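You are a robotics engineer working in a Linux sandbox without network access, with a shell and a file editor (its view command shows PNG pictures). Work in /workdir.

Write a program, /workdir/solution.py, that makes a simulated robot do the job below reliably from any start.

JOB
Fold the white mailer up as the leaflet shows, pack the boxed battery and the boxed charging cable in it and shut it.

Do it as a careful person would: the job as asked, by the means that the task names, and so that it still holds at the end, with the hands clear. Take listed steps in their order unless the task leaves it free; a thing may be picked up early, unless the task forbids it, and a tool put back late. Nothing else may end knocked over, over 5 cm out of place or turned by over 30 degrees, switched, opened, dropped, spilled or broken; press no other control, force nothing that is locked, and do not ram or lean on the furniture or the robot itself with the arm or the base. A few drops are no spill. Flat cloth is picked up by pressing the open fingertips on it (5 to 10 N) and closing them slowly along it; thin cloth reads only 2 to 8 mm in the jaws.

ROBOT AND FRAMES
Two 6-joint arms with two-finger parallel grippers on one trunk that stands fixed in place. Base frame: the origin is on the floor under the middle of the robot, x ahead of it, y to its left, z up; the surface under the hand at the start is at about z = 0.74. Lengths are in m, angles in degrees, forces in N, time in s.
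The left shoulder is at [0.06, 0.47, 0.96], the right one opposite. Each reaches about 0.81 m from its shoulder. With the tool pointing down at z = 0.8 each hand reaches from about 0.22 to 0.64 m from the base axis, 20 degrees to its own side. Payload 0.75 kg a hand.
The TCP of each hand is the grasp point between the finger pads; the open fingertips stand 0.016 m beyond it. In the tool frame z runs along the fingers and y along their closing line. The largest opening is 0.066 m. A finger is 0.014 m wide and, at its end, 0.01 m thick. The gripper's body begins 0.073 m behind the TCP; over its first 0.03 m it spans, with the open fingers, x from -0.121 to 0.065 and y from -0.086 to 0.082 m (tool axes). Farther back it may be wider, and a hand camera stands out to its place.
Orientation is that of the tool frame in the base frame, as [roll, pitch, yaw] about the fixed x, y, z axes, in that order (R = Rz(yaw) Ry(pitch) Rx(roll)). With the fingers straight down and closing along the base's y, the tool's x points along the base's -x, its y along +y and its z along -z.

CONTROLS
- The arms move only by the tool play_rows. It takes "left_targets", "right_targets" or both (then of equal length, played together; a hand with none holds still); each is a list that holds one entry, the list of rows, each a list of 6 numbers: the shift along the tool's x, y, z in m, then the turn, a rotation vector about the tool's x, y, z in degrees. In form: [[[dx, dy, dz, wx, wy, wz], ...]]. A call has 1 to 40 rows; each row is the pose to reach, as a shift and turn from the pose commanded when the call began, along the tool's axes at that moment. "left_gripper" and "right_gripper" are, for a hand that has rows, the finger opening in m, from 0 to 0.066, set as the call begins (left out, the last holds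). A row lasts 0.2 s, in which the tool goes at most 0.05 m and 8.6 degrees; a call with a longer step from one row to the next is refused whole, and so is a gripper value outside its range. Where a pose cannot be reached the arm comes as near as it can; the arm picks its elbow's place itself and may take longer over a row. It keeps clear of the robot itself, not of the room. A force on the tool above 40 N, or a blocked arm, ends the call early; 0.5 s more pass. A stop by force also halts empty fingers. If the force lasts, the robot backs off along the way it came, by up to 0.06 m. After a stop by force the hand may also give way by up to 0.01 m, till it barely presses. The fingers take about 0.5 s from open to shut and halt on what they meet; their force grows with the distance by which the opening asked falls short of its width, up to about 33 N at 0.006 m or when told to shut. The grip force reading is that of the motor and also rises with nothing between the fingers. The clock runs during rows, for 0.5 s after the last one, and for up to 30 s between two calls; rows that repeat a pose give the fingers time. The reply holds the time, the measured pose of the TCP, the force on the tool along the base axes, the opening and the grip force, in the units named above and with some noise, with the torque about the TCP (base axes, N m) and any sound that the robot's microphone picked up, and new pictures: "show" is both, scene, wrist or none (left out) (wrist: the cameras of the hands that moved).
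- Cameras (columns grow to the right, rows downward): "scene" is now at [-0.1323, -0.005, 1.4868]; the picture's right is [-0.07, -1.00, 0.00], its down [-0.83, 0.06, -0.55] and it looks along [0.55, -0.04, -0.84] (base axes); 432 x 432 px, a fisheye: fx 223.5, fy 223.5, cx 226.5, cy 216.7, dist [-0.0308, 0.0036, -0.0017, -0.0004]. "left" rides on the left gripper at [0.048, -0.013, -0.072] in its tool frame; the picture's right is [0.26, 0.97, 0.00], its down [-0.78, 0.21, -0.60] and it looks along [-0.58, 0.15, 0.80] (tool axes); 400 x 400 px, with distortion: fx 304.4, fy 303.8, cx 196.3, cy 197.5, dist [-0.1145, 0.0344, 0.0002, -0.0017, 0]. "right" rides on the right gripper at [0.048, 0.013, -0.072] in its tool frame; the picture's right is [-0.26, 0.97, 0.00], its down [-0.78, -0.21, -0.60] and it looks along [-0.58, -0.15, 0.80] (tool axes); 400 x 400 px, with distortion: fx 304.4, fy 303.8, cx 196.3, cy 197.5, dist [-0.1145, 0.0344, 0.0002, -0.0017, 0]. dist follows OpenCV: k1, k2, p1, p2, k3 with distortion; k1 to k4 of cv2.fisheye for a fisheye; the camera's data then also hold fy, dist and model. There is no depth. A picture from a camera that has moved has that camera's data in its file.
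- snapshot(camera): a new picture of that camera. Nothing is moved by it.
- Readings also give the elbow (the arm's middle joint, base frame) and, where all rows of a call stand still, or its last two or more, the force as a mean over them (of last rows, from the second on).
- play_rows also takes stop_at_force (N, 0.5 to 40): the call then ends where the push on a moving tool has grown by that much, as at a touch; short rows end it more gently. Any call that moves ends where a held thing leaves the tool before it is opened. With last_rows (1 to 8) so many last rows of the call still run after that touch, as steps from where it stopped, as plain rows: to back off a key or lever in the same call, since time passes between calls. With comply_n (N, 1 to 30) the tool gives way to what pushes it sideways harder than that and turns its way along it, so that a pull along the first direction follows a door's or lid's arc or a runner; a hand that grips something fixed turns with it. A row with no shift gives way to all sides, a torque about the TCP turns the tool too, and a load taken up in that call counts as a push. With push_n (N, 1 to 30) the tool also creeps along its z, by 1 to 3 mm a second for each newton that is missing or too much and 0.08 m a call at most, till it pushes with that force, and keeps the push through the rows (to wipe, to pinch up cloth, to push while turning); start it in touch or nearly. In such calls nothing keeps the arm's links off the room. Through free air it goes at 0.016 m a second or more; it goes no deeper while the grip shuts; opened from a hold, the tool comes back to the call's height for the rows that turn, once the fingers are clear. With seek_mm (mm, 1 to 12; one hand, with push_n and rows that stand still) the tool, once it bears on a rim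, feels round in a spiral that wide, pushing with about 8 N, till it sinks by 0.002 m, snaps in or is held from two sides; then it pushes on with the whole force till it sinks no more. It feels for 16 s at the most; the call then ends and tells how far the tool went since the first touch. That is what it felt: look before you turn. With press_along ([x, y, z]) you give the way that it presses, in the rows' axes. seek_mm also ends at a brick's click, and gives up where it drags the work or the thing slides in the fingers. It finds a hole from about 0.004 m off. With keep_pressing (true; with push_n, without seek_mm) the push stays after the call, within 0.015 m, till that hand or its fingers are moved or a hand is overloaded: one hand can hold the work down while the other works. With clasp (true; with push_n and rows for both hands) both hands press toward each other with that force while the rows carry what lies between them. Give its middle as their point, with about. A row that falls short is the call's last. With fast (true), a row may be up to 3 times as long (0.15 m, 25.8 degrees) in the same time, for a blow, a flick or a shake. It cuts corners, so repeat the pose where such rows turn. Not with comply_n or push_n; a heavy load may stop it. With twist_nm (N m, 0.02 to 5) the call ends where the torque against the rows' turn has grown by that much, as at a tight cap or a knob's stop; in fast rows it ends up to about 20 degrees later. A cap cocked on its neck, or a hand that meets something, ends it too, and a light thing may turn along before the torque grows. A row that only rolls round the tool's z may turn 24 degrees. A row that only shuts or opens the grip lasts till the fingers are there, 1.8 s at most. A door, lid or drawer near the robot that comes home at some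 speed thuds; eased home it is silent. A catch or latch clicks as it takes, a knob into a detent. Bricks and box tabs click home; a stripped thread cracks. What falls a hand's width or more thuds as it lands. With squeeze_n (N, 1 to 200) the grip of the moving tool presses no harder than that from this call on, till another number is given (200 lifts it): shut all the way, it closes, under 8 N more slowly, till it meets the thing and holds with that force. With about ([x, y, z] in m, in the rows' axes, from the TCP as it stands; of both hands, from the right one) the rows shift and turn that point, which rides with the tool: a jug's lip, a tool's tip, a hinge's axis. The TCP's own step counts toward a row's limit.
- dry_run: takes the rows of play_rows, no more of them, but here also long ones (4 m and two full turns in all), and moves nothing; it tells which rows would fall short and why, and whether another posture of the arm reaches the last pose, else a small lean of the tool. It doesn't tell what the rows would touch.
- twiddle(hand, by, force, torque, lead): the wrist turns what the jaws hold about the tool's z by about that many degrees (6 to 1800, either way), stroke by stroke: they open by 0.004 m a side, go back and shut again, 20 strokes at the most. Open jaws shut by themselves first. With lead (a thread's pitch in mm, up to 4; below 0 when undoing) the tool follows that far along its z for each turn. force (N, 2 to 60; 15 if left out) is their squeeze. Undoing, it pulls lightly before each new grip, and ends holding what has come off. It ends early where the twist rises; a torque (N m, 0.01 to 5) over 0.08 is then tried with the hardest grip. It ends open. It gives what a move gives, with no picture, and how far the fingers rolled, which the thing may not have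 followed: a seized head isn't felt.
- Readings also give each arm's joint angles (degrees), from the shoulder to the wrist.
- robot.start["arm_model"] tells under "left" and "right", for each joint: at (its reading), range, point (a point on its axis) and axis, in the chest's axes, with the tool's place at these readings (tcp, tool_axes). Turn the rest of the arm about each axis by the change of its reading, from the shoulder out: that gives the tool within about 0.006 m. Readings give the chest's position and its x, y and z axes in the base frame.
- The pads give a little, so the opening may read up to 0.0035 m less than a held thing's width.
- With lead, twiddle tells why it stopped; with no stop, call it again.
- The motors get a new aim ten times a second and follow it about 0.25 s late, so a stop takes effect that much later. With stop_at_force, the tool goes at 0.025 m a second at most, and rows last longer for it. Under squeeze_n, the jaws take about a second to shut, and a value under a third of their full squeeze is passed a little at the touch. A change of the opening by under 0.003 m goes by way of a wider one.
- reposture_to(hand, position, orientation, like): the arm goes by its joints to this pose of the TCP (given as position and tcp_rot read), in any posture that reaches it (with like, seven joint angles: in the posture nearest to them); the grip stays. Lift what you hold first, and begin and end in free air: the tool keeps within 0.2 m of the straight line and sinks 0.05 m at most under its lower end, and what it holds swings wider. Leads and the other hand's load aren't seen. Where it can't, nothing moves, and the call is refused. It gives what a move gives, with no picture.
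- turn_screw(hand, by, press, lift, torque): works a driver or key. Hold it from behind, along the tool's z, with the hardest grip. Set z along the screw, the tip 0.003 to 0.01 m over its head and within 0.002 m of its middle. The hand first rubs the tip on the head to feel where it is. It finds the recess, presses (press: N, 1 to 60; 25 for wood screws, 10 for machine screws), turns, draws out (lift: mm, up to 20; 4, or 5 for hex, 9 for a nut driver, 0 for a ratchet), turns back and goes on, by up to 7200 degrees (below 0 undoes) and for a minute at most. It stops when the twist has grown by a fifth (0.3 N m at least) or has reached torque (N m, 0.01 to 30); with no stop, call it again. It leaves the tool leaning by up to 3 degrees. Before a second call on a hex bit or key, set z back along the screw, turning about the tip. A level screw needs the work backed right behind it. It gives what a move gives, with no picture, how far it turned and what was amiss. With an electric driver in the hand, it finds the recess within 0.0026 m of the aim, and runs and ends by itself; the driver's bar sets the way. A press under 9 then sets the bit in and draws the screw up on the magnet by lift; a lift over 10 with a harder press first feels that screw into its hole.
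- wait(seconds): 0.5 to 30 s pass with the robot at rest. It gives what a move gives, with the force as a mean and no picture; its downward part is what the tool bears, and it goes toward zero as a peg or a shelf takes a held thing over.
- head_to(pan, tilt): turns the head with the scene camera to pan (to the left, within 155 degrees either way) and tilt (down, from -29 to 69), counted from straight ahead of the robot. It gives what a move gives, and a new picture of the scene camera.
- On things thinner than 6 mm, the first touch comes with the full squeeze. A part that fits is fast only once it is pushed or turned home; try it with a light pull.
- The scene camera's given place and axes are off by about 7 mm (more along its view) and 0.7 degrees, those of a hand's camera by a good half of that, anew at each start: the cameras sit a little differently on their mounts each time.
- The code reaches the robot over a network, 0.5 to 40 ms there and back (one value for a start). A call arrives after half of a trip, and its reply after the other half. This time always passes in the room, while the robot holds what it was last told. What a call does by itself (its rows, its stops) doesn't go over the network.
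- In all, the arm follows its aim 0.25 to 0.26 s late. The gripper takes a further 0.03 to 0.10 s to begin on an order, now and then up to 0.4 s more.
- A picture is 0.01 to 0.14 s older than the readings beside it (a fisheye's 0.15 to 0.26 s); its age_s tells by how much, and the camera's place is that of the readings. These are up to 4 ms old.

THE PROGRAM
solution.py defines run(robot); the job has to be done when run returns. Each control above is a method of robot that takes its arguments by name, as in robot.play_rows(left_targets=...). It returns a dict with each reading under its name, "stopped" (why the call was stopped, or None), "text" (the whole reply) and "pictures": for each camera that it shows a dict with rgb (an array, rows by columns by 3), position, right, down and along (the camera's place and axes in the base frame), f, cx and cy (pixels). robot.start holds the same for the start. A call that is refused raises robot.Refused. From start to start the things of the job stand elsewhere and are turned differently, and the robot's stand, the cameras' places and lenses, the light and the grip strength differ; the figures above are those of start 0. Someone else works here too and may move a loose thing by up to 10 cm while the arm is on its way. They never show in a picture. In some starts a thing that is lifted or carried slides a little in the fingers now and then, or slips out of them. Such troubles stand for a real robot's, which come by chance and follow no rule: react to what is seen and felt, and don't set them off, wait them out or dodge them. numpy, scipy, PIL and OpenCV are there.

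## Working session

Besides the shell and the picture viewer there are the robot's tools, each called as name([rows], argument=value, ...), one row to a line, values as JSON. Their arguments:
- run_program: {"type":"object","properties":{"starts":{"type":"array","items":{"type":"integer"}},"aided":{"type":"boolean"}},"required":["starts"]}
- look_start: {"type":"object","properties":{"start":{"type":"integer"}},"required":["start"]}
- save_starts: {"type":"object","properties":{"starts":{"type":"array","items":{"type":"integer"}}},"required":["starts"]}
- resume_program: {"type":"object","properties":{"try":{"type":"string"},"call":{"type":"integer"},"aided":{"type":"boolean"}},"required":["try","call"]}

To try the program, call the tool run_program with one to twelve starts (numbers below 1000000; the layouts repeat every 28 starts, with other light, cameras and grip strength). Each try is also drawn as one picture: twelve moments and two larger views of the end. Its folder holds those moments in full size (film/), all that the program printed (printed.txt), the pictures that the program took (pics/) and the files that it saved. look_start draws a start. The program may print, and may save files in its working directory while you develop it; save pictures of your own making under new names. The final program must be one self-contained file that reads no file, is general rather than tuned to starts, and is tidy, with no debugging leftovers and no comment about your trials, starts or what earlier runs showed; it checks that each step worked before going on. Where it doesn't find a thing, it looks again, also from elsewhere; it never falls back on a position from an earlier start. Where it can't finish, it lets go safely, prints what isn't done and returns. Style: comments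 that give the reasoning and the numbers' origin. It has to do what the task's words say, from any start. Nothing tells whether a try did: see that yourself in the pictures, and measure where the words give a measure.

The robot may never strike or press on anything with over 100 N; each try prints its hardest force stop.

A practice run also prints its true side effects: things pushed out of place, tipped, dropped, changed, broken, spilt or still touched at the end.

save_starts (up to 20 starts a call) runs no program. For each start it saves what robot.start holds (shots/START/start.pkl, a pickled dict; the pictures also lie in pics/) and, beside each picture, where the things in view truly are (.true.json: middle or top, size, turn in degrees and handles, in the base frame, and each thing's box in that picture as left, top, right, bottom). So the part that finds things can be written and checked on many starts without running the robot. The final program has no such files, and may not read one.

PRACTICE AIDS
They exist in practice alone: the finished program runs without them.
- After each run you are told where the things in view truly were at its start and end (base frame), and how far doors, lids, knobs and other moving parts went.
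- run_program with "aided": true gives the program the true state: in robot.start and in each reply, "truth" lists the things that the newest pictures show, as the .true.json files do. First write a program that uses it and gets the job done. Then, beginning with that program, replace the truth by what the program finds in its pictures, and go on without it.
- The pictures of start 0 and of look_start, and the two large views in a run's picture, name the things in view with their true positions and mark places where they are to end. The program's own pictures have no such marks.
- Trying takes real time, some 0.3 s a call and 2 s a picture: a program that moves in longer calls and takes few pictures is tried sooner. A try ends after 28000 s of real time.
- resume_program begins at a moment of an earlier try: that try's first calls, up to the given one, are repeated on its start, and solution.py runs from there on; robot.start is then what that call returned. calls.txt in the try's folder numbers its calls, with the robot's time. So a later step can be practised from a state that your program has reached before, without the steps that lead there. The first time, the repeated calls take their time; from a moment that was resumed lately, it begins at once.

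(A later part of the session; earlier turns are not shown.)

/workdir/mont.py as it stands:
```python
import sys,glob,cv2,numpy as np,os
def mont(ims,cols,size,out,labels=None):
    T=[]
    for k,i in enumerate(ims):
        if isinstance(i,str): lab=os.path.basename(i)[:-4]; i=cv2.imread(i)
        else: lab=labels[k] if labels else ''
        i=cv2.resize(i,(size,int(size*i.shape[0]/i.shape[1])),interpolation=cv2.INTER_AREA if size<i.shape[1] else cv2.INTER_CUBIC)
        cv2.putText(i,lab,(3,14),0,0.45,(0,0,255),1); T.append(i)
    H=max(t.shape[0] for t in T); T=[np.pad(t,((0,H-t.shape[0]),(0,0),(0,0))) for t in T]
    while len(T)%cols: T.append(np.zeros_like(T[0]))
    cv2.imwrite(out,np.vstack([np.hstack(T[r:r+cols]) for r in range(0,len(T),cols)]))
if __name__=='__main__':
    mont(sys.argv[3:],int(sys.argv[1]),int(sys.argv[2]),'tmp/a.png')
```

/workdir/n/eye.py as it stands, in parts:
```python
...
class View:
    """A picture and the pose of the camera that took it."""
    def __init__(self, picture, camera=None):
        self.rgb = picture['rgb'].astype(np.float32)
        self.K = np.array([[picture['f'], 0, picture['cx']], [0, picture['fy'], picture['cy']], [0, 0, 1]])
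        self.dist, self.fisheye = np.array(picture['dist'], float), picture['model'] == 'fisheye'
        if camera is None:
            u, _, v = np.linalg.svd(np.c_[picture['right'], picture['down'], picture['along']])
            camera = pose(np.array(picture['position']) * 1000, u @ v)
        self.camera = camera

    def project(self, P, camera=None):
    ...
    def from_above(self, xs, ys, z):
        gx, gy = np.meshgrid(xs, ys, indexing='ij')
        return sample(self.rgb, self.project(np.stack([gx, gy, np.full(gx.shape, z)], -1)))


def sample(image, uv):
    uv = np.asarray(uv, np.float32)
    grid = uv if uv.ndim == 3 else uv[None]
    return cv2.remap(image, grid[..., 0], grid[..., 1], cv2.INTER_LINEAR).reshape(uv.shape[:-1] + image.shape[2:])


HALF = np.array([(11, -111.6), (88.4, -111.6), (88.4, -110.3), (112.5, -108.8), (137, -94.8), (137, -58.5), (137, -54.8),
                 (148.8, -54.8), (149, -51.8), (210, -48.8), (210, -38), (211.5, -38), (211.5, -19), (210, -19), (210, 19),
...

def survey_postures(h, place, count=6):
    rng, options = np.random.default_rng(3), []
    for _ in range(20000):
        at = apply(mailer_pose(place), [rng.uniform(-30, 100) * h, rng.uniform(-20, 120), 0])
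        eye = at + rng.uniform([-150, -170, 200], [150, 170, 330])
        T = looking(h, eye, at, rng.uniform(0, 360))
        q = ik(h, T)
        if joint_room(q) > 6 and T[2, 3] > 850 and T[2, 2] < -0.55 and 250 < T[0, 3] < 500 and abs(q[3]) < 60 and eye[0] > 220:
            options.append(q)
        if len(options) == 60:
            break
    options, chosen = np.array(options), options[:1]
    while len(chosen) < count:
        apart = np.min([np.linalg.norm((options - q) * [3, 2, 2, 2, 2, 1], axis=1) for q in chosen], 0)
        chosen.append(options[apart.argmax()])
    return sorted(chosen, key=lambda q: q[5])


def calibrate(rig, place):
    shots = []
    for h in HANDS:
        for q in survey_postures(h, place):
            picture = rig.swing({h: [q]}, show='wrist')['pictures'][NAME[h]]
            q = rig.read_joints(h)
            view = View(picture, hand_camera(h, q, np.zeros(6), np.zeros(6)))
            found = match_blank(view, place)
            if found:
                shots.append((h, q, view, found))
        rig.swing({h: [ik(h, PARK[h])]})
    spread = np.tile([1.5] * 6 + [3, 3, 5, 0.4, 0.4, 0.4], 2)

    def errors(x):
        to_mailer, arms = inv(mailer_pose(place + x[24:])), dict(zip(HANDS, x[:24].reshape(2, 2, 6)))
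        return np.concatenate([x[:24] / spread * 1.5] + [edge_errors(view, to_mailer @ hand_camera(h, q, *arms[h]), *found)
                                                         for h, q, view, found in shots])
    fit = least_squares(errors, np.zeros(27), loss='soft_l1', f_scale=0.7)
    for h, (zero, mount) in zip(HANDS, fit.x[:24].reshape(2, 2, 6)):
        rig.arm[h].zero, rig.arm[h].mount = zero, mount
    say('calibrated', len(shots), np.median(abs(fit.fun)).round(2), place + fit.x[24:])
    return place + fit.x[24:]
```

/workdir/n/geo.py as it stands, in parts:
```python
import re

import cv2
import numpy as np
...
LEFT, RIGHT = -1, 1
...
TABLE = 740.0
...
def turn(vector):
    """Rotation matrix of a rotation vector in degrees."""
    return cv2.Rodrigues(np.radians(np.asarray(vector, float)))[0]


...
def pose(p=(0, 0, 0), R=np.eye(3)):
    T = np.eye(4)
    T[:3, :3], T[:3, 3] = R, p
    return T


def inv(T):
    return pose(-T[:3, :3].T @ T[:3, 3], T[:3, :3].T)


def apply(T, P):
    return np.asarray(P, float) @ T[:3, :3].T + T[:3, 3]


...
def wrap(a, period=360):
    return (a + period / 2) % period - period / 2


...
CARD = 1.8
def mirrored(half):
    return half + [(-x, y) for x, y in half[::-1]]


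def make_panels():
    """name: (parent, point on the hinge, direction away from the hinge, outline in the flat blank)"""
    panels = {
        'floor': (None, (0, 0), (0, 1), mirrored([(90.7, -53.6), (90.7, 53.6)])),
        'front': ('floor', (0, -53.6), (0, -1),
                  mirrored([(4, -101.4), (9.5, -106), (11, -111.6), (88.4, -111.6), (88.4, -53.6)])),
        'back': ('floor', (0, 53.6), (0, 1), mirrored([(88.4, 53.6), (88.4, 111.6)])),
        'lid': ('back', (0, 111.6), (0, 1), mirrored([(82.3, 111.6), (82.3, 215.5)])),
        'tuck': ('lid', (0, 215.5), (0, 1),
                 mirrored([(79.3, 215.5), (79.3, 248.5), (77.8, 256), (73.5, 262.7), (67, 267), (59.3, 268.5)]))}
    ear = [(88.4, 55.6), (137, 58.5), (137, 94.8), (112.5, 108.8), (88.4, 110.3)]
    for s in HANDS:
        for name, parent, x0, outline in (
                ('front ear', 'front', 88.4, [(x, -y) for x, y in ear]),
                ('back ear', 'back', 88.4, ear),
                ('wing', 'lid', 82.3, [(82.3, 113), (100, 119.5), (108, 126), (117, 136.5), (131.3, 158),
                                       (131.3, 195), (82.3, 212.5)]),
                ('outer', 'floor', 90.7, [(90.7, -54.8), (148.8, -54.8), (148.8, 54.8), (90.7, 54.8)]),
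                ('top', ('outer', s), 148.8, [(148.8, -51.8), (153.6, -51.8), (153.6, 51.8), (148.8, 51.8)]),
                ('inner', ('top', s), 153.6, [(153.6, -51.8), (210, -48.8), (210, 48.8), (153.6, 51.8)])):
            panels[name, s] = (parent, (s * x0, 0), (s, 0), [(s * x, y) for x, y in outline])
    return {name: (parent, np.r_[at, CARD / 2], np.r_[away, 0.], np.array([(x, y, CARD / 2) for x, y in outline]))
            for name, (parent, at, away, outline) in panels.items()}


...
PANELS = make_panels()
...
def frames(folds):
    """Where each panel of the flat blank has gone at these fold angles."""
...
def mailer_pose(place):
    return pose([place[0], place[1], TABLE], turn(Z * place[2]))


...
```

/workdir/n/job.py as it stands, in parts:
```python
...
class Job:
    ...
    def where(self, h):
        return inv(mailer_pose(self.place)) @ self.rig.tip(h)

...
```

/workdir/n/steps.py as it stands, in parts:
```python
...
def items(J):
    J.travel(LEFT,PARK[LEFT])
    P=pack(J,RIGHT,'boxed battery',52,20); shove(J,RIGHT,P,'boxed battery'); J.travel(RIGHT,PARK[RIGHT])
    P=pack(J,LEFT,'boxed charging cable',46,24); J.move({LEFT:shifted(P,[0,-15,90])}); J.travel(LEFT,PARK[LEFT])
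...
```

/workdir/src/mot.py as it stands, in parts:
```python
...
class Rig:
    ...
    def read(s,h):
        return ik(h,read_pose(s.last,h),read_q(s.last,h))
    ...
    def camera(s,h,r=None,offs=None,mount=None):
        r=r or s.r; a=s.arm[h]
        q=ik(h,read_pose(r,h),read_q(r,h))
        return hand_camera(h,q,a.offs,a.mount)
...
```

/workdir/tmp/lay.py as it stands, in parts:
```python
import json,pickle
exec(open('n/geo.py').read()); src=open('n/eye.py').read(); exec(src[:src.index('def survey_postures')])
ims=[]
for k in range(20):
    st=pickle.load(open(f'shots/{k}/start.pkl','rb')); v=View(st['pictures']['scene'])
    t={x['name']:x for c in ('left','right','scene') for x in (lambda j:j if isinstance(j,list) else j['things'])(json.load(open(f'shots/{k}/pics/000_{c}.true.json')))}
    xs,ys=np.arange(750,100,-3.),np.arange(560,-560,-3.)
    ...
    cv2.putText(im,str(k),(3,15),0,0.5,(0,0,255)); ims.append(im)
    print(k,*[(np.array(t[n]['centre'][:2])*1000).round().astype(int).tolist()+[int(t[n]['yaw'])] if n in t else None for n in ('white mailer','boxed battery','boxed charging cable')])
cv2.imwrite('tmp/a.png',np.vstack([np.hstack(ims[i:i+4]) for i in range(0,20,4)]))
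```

View /workdir/tmp/a.png

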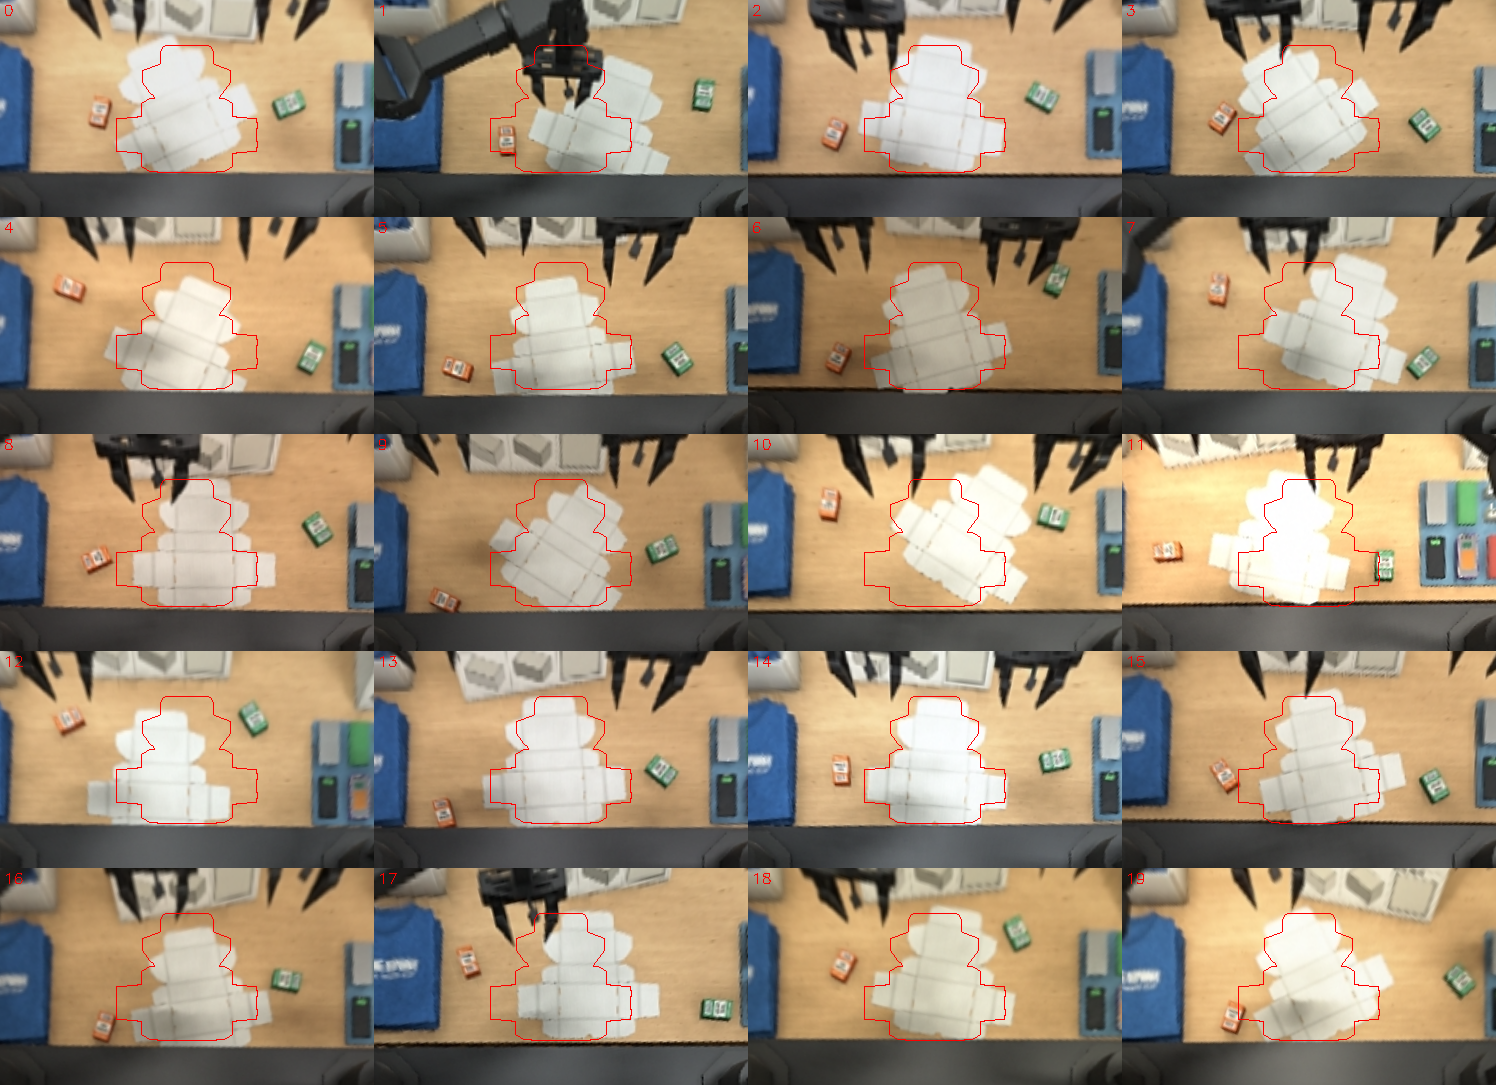

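```bash
cd /workdir; ls runs/067_start5/pics | tr '\n' ' '; python3 mont.py 4 380 $(ls runs/067_start5/pics/*.png | grep -v /000_ | grep -E 'left|right' | head -8) 
```

```text
355_scene.json 355_scene.png 358_scene.json 358_scene.png 363_right.json 363_right.png 366_scene.json 366_scene.png 367_right.json 367_right.png 369_scene.json 369_scene.png 370_right.json 370_right.png 373_scene.json 373_scene.png 374_right.json 374_right.png 377_scene.json 377_scene.png 378_right.json 378_right.png 381_scene.json 381_scene.png 386_left.json 386_left.png 389_scene.json 389_scene.png 390_left.json 390_left.png 392_scene.json 392_scene.png 393_left.json 393_left.png 396_scene.json 396_scene.png 397_left.json 397_left.png 400_scene.json 400_scene.png 
```

View /workdir/tmp/a.png

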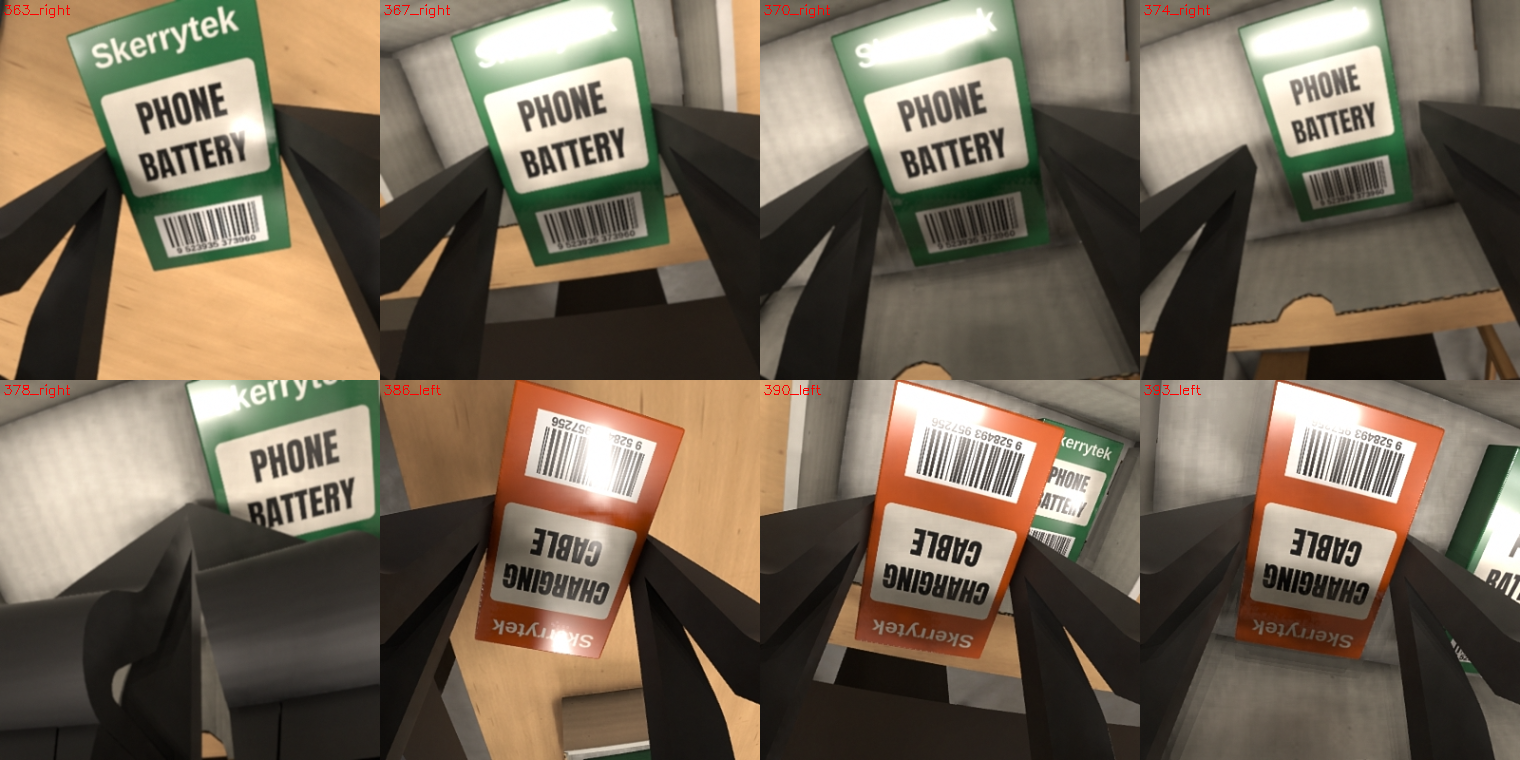

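```bash
cd /workdir; export OMP_NUM_THREADS=1; cp n/eye.py n/eye_old.py; python3 - <<'E'
s=open('n/eye.py').read()
head=s[:s.index('HALF = np.array')]
new='''def rim_of(outline, step):
    return np.array([a + (b - a) * t for a, b in zip(outline, np.roll(outline, -1, 0))
                     for t in np.linspace(0, 1, int(np.linalg.norm(b - a) / step) + 1, endpoint=False)])


PANEL_RIMS = {name: rim_of(panel[3], 5) for name, panel in PANELS.items()}


def mailer_faces(view, T, folds):
    """The rim of each panel's face toward the camera."""
    faces = []
    for name, F in frames(folds).items():
        side = np.sign(apply(inv(T @ F), view.camera[:3, 3])[2])
        faces.append(apply(T @ F, PANEL_RIMS[name] + side * CARD / 2 * Z))
    return faces


def cover(view, faces, scale=1):
    mask = np.zeros(np.array(view.rgb.shape[:2]) * scale, np.uint8)
    for face in faces:
        cv2.fillPoly(mask, [np.round(((view.project(face) + 0.5) * scale - 0.5) * 16).astype(np.int32)], 1, shift=4)
    return mask


def silhouette(view, faces):
    """Which of the faces' rim points lie on the silhouette, and the outward normals there."""
    normals, straight = [], []
    for face in faces:
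        uv = view.project(face)
        ahead, behind = np.roll(face, -1, 0) - face, face - np.roll(face, 1, 0)
        straight.append(np.linalg.norm(ahead - behind, axis=1) < 0.01)
        along = np.roll(uv, -1, 0) - np.roll(uv, 1, 0)
        sense = np.sign(cv2.contourArea(uv.astype(np.float32), True))
        normals.append(sense * along[:, ::-1] * [1, -1] / (np.linalg.norm(along, axis=1)[:, None] + 1e-9))
    P, normal, mask = np.concatenate(faces), np.concatenate(normals), cover(view, faces, 3)
    uv = view.project(P)
    inner, near, far = (sample(mask, (uv + normal * d + 0.5) * 3 - 0.5) for d in (-3, 0.9, 4))
    seen = (uv > 4).all(1) & (uv < len(view.rgb) - 5).all(1) & (apply(inv(view.camera), P)[:, 2] > 30)
    keep = np.flatnonzero(np.concatenate(straight) & seen & (inner > near + far))
    return keep, normal[keep]


def trace(colour, uv, normal, reach):
    """How far along each normal the thing's colour ends; nan where it does not."""
    s = np.arange(-reach - 3, reach + 3.1, 0.5)
    score, inside, outside = np.moveaxis(sample(colour, uv[:, None] + normal[:, None] * s[:, None]), -1, 0)
    drop = score[:, 4:-8] - score[:, 8:-4]
    peak = (drop >= np.roll(drop, 1, 1)) & (drop >= np.roll(drop, -1, 1)) & (inside[:, :-12] > 0.5) & (outside[:, 12:] > 0.5)
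    peak[:, [0, -1]] = False
    i, k = np.arange(len(uv)), np.clip((drop * peak).argmax(1), 1, drop.shape[1] - 2)
    a, b, c = drop[i, k - 1], drop[i, k], drop[i, k + 1]
    return np.where(peak[i, k] & (b > 4), s[k + 6] + 0.25 * (a - c) / np.minimum(a - 2 * b + c, -1e-6), np.nan)


Fit = namedtuple('Fit', 'x doubt share index edge normal')


def fit_outline(view, colour, model, spread, reaches):
    """Finds the parameters x for which the faces model(x) show the silhouette in the picture."""
    spread = np.array(spread, float)
    x = np.zeros(len(spread))
    for reach in reaches:
        faces = model(x)
        index, normal = silhouette(view, faces)
        if len(index) < 8:
            return None
        uv = view.project(np.concatenate(faces)[index])
        offset = trace(colour, uv, normal, reach)
        found = ~np.isnan(offset)
        expected = (found | (sample(colour, uv - 3 * normal)[:, 1:].sum(1) * sample(colour, uv + 3 * normal)[:, 1:].sum(1) > 0.5)).sum()
        index, normal, uv, offset = index[found], normal[found], uv[found], offset[found]
        if len(index) < 8:
            return None
        slope = np.array([((view.project(np.concatenate(model(x + 0.01 * e))[index]) - uv) * normal).sum(1) * 100
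                          for e in np.eye(len(x))]).T
        step, prior = np.zeros(len(x)), (2.5 / spread) ** 2
        for scale in np.geomspace(reach, reach / 5, 8):
            weight = 1 / (1 + ((offset - slope @ step) / scale) ** 2)
            stiffness = slope.T * weight @ slope + np.diag(prior)
            step = np.linalg.solve(stiffness, slope.T * weight @ offset - prior * x)
        x = x + step
    good = abs(offset - slope @ step) < 1.5
    return Fit(x, 2.5 * np.sqrt(np.diag(np.linalg.inv(stiffness))), good.sum() / expected,
               index[good], (uv + normal * offset[:, None])[good], normal[good])


def card_colour(view, faces):
    """Per pixel: a score that is positive on card and negative on wood, whether it is card, whether it is wood."""
    red, _, blue = np.moveaxis(view.smooth, -1, 0)
    mask = cover(view, faces)
    around = cv2.dilate(mask, np.ones((41, 41))) > 0
    lit = red > 0.42 * np.percentile(red[around], 80)
    wood, card = np.percentile((blue / red)[around & lit], [12, 80])
    score = blue - (wood + card) / 2 * red
    return np.dstack([score, lit & (score > 0) & (blue / red < card + 0.2), lit & (score < 0)]).astype(np.float32)


def best_match(score, cell, corner, kernel_at, yaws):
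    best = (-np.inf, None)
    for yaw in yaws:
        match = cv2.filter2D(score.astype(np.float32), -1, kernel_at(yaw).astype(np.float32), borderType=cv2.BORDER_CONSTANT)
        i, j = np.unravel_index(match.argmax(), match.shape)
        if match[i, j] > best[0]:
            best = (match[i, j], np.array([corner[0] + i * cell, corner[1] + j * cell, yaw], float))
    return best


def stencil(outlines, yaw, cell, size):
    shape = np.zeros((2 * size + 1, 2 * size + 1), np.uint8)
    for outline in outlines:
        corners = apply(pose(R=turn(Z * yaw)), outline)[:, 1::-1] / cell + size
        cv2.fillPoly(shape, [np.round(corners * 16).astype(np.int32)], 1, shift=4)
    return shape


def find_blank(view):
    cell = 4
    xs, ys = np.arange(0, 850, cell), np.arange(-550, 550, cell)
    image = view.from_above(xs, ys, TABLE)
    blueness = image[..., 2] / (image[..., 0] + 1)
    middle = np.outer((xs > 250) & (xs < 550), abs(ys) < 350)
    lit = image[..., 0] > 0.55 * np.percentile(image[middle][:, 0], 70)
    wood, white = np.percentile(blueness[middle & lit], [25, 85])
    score = np.clip((blueness - (wood + white) / 2) / (white - wood) * 3, -1, 1) * lit * (blueness < white + 0.2)

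    def kernel(yaw):
        shape = stencil([panel[3] for panel in PANELS.values()], yaw, cell, 78)
        around, rim = cv2.dilate(shape, np.ones((11, 11))) - shape, shape - cv2.erode(shape, np.ones((11, 11)))
        return (rim / rim.sum() + 0.5 * shape / shape.sum() - 1.5 * around / around.sum()) / 3
    return best_match(score, cell, (xs[0], ys[0]), kernel, range(-180, 180, 3))


class Item:
    def __init__(self, name, size, side):
        self.name, self.size, self.side, self.place = name, np.array(size, float), side, None
        w, l, t = self.size * [0.5, 0.5, 1]
        self.corners = np.array([(x, y, z) for z in (0, t) for x, y in ((-w, -l), (w, -l), (w, l), (-w, l))])
        self.rims = [rim_of(self.corners[list(face)], 3) for face in
                     ((0, 1, 2, 3), (4, 5, 6, 7), (0, 1, 5, 4), (1, 2, 6, 5), (2, 3, 7, 6), (3, 0, 4, 7))]

    def faces(self, T):
        return [apply(T, rim) for rim in self.rims]

    def colour(self, view):
        red, green, blue = np.moveaxis(view.smooth, -1, 0)
        if self.name == 'battery':
            score = green - np.maximum(1.08 * red, 1.05 * blue)
        else:
            score = 0.6 * red - np.maximum(green, 1.2 * blue)
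        lit = view.smooth.max(2) > 0.25 * np.percentile(red, 80)
        return np.dstack([score, lit & (score > 0.04 * (red + green)), lit & (score < 0)]).astype(np.float32)

    def find(self, view, xs, ys):
        cell = xs[1] - xs[0]
        image = view.from_above(xs, ys, TABLE + self.size[2] - 3)
        red, green, blue = np.moveaxis(image + 8, -1, 0)
        if self.name == 'battery':
            score = np.clip((green / np.maximum(red, blue) - 0.95) / 0.25, 0, 1)
        else:
            score = np.clip((0.7 - np.maximum(green, blue) / red) / 0.17, 0, 1)
        size = int(66 / cell)

        def kernel(yaw):
            label, box, margin, around = (stencil([self.corners[:4] * scale], yaw, cell, size)
                                          for scale in ([0.6, 0.25, 0], [1, 1, 0], [1.15, 1.1, 0], [1.55, 1.35, 0]))
            return (box - label) / (box - label).sum() - 0.6 * label / label.sum() - (around - margin) / (around - margin).sum()
        return best_match(score, cell, (xs[0], ys[0]), kernel, range(0, 180, 6))


'''
tail=s[s.index('def survey_postures'):s.index('def calibrate')]
head=head.replace("""        self.rgb = picture['rgb'].astype(np.float32)
""","""        self.rgb = picture['rgb'].astype(np.float32)
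        self.smooth = cv2.GaussianBlur(self.rgb, (0, 0), 0.8) + 1
""")
open('n/eye.py','w').write(head+new+tail)
g=open('n/geo.py').read()
g=g.replace("import re\n","import re\nfrom collections import namedtuple\n")
g=g.replace("""[(153.6, -51.8), (210, -48.8), (210, 48.8), (153.6, 51.8)]""","""[(x, y) for y, x in mirrored(
                    [(51.8, 153.6), (48.8, 210), (38, 210), (38, 211.5), (19, 211.5), (19, 210)])]""")
open('n/geo.py','w').write(g)
E
cat > tmp/v1.py <<'E'
import json,pickle,time
exec(open('n/geo.py').read()); exec(open('n/eye.py').read())
np.set_printoptions(precision=1,suppress=True,linewidth=200)
IT=[Item('battery',(52,84,16),RIGHT),Item('cable',(46,80,18),LEFT)]
for k in range(20):
    st=pickle.load(open(f'shots/{k}/start.pkl','rb')); v=View(st['pictures']['scene'])
    t={x['name']:x for c in ('left','right','scene') for x in (lambda j:j if isinstance(j,list) else j['things'])(json.load(open(f'shots/{k}/pics/000_{c}.true.json')))}
    tr=lambda n:np.r_[np.array(t[n]['centre'][:2])*1000,t[n]['yaw']]
    t0=time.time(); sc,p=find_blank(v)
    m=lambda x:mailer_faces(v,mailer_pose(p+x),{})
    f=fit_outline(v,card_colour(v,m(0)),m,[8,8,4],(5,3,2))
    e0=p+f.x-tr('white mailer'); out=[f'{sc:.2f}',p-tr('white mailer'),e0,f'{f.share:.2f} {len(f.index)}']
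    for it,n in zip(IT,('boxed battery','boxed charging cable')):
        xs,ys=np.arange(170,720,3.),np.arange(-640,640,3.)
        s,q=it.find(v,xs,ys); e=q-tr(n)-[*e0[:2],0]; e[2]=wrap(e[2],180)
        v2=View(st['pictures']['scene']); cv2.circle(v2.rgb,tuple(v.project(np.r_[q[:2],750]).round().astype(int).tolist()),14,(200,180,150),-1)
        s2,q2=it.find(v2,xs,ys)
        out+=[f'| {s:.2f} ({s2:.2f})',e]
    print(k,*out)
print(time.time()-t0)
E
python3 tmp/v1.py
```

```text
0 0.77 [18.  5.  0.] [14.9  6.3  0.2] 0.94 236 | 0.44 (0.26) [-0.9 -6.3  1. ] | 0.15 (0.00) [-6.9  0.7 -4. ]
1 0.63 [15.  1. -1.] [12.   2.  -0.7] 0.99 161 | 0.40 (0.24) [ 0.  1. -5.] | 0.18 (0.00) [-8. -2.  3.]
2 0.82 [3. 0. 1.] [-1.9 -1.5  0.6] 0.90 229 | 0.44 (0.25) [ 0.9 -1.5 -6. ] | 0.26 (0.01) [-7.1  2.5 -6. ]
3 0.79 [ 9.  1. -1.] [ 8.7  0.1 -0.5] 0.97 223 | 0.52 (0.24) [-6.7 -3.1  1. ] | 0.29 (0.01) [-4.7 -2.1 -2. ]
4 0.67 [12.  7.  0.] [10.3  9.3 -1.2] 0.99 192 | 0.41 (0.26) [-5.3 -4.3 -3. ] | 0.27 (0.14) [-2.3 -1.3  0. ]
5 0.72 [-4.  2.  0.] [-6.8  0.6 -0.2] 1.00 195 | 0.57 (0.25) [-2.2 -3.6 -1. ] | 0.36 (0.03) [-8.2 -3.6  1. ]
6 0.76 [ 3.  0. -1.] [ 1.3 -0.4 -0.5] 1.00 207 | 0.46 (0.34) [-7.3  3.4 -6. ] | 0.43 (0.10) [-3.3 -7.6 -4. ]
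7 0.83 [15. 14.  0.] [13.9 15.6 -0.6] 0.98 248 | 0.51 (0.25) [-6.9  0.4 -3. ] | 0.24 (0.01) [-5.9 -1.6 -8. ]
8 0.76 [ 7. 13. -1.] [ 6.4 12.1 -1.2] 0.88 199 | 0.53 (0.28) [-4.4  0.9  1. ] | 0.32 (0.09) [ 0.6 -1.1  4. ]
9 0.78 [-6. 11.  1.] [-6.5 10.3  0.8] 0.99 222 | 0.59 (0.25) [2.5 3.7 1. ] | 0.24 (0.19) [-7.5 -7.3  7. ]
10 0.88 [-9.  9.  0.] [-10.5  10.1   0.5] 0.99 264 | 0.47 (0.29) [-1.5 -5.1  4. ] | 0.33 (0.02) [-7.5  2.9  3. ]
11 0.75 [12.  4.  0.] [10.7  4.5  1. ] 0.95 236 | 0.49 (0.27) [3.3 3.5 2. ] | 0.31 (0.23) [-10.7  -9.5   3. ]
12 0.69 [ 7. 18. -2.] [ 5.3 18.2 -1.1] 0.99 206 | 0.53 (0.25) [-10.3  -2.2  -3. ] | 0.23 (0.24) [-296.3 -942.2   63. ]
13 0.81 [ 9.  2. -1.] [ 5.7  1.1 -0.3] 0.96 237 | 0.51 (0.26) [-0.7  1.9 -2. ] | 0.27 (0.03) [-8.7 -4.1  3. ]
14 0.78 [10. 10.  1.] [ 7.8 13.2  0.1] 0.97 224 | 0.45 (0.23) [0.2 2.8 1. ] | 0.16 (0.00) [-9.8 -2.2  6. ]
15 0.79 [14.  1.  0.] [ 8.9  2.2 -0.8] 0.97 231 | 0.60 (0.29) [-7.9 -5.2  0. ] | 0.26 (0.02) [-4.9  1.8  1. ]
16 0.71 [-7. 11.  0.] [-7.7 10.2 -0.4] 1.00 214 | 0.48 (0.26) [-5.3  9.8 -1. ] | 0.28 (0.06) [-2.3 -7.2 -6. ]
17 0.82 [-6.  5.  0.] [-6.6  5.2  0.7] 0.99 258 | 0.45 (0.24) [ 1.6 -1.2 -1. ] | 0.15 (0.05) [-7.4 -4.2 -1. ]
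18 0.84 [20.  9.  0.] [18.4 10.4  0.1] 0.98 241 | 0.44 (0.28) [ 2.6  1.6 -2. ] | 0.30 (0.17) [-6.4 -2.4 -2. ]
19 0.78 [13. 17.  0.] [11.4 15.5  0.9] 0.90 237 | 0.51 (0.28) [-1.4 -2.5 -3. ] | 0.23 (0.00) [-10.4  -1.5   2. ]
2.6355926990509033
```

```bash
cd /workdir; export OMP_NUM_THREADS=1; python3 - <<'E'
s=open('n/eye.py').read()
s=s.replace("""        match = cv2.filter2D(score.astype(np.float32), -1, kernel_at(yaw).astype(np.float32), borderType=cv2.BORDER_CONSTANT)
""","""        match = sum(cv2.filter2D(np.float32(score), -1, np.float32(kernel), borderType=cv2.BORDER_CONSTANT)
                    for score, kernel in zip(scores, kernels_at(yaw)))
""").replace("def best_match(score, cell, corner, kernel_at, yaws)","def best_match(scores, cell, corner, kernels_at, yaws)")
s=s.replace("""        return (rim / rim.sum() + 0.5 * shape / shape.sum() - 1.5 * around / around.sum()) / 3
    return best_match(score,""","""        return [(rim / rim.sum() + 0.5 * shape / shape.sum() - 1.5 * around / around.sum()) / 3]
    return best_match([score],""")
s=s.replace("TABLE + self.size[2] - 3)","TABLE + self.size[2] / 2)")
s=s.replace("""            score = np.clip((0.7 - np.maximum(green, blue) / red) / 0.17, 0, 1)
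""","""            score = np.clip((0.72 - np.maximum(green, blue) / red) / 0.14, 0, 1)
        bluish = np.clip((blue / red - 1.1) / 0.2, 0, 1) * (blue > green)
""")
s=s.replace("""            return (box - label) / (box - label).sum() - 0.6 * label / label.sum() - (around - margin) / (around - margin).sum()
        return best_match(score,""","""            ink, beside = (box - label) / (box - label).sum(), (around - margin) / (around - margin).sum()
            return ink - 0.6 * label / label.sum() - beside, -beside
        return best_match([score, bluish],""")
open('n/eye.py','w').write(s)
E
python3 tmp/v1.py | cut -d'|' -f2-
```

```text
 0.43 (0.05) [ 2.1 -9.3  1. ] | 0.21 (0.00) [-0.9  0.7 -4. ]
 0.40 (0.05) [ 3. -2. -5.] | 0.25 (0.00) [-5. -2.  3.]
 0.44 (0.07) [ 3.9 -4.5  0. ] | 0.37 (0.01) [-4.1  5.5 -6. ]
 0.51 (0.22) [-3.7 -3.1  1. ] | 0.38 (0.02) [-1.7  0.9 -2. ]
 0.42 (0.07) [-2.3 -7.3 -3. ] | 0.32 (0.07) [3.7 1.7 0. ]
 0.57 (0.23) [ 0.8 -3.6 -1. ] | 0.44 (0.02) [-5.2 -0.6  1. ]
 0.47 (0.13) [-4.3  0.4 -6. ] | 0.50 (0.09) [-0.3 -4.6 -4. ]
 0.52 (0.14) [-3.9 -2.6 -3. ] | 0.34 (0.02) [ 0.1  1.4 -8. ]
 0.54 (0.13) [-1.4 -2.1  1. ] | 0.39 (0.06) [ 3.6 -1.1  4. ]
 0.61 (0.08) [5.5 3.7 1. ] | 0.30 (0.13) [-4.5 -4.3  7. ]
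 0.47 (0.13) [ 4.5 -8.1  4. ] | 0.41 (0.02) [-1.5  5.9  3. ]
 0.49 (0.08) [6.3 3.5 2. ] | 0.37 (0.18) [-7.7 -6.5  3. ]
 0.53 (0.05) [-4.3 -5.2 -3. ] | 0.29 (0.19) [ 0.7  2.8 -3. ]
 0.51 (0.05) [ 2.3 -1.1 -2. ] | 0.37 (0.01) [-5.7 -1.1  3. ]
 0.44 (0.15) [ 3.2 -0.2  1. ] | 0.21 (0.00) [-3.8 -2.2  0. ]
 0.61 (0.30) [-4.9 -8.2  0. ] | 0.34 (0.02) [-1.9  1.8  1. ]
 0.49 (0.15) [ 0.7  6.8 -1. ] | 0.38 (0.12) [ 0.7 -4.2  0. ]
 0.45 (0.05) [ 1.6 -4.2 -1. ] | 0.19 (0.07) [-4.4 -1.2 -1. ]
 0.45 (0.07) [ 5.6  1.6 -2. ] | 0.40 (0.08) [-3.4  0.6 -2. ]
 0.51 (0.10) [ 1.6 -5.5 -3. ] | 0.29 (0.01) [-4.4 -1.5  2. ]
2.5370936393737793
```

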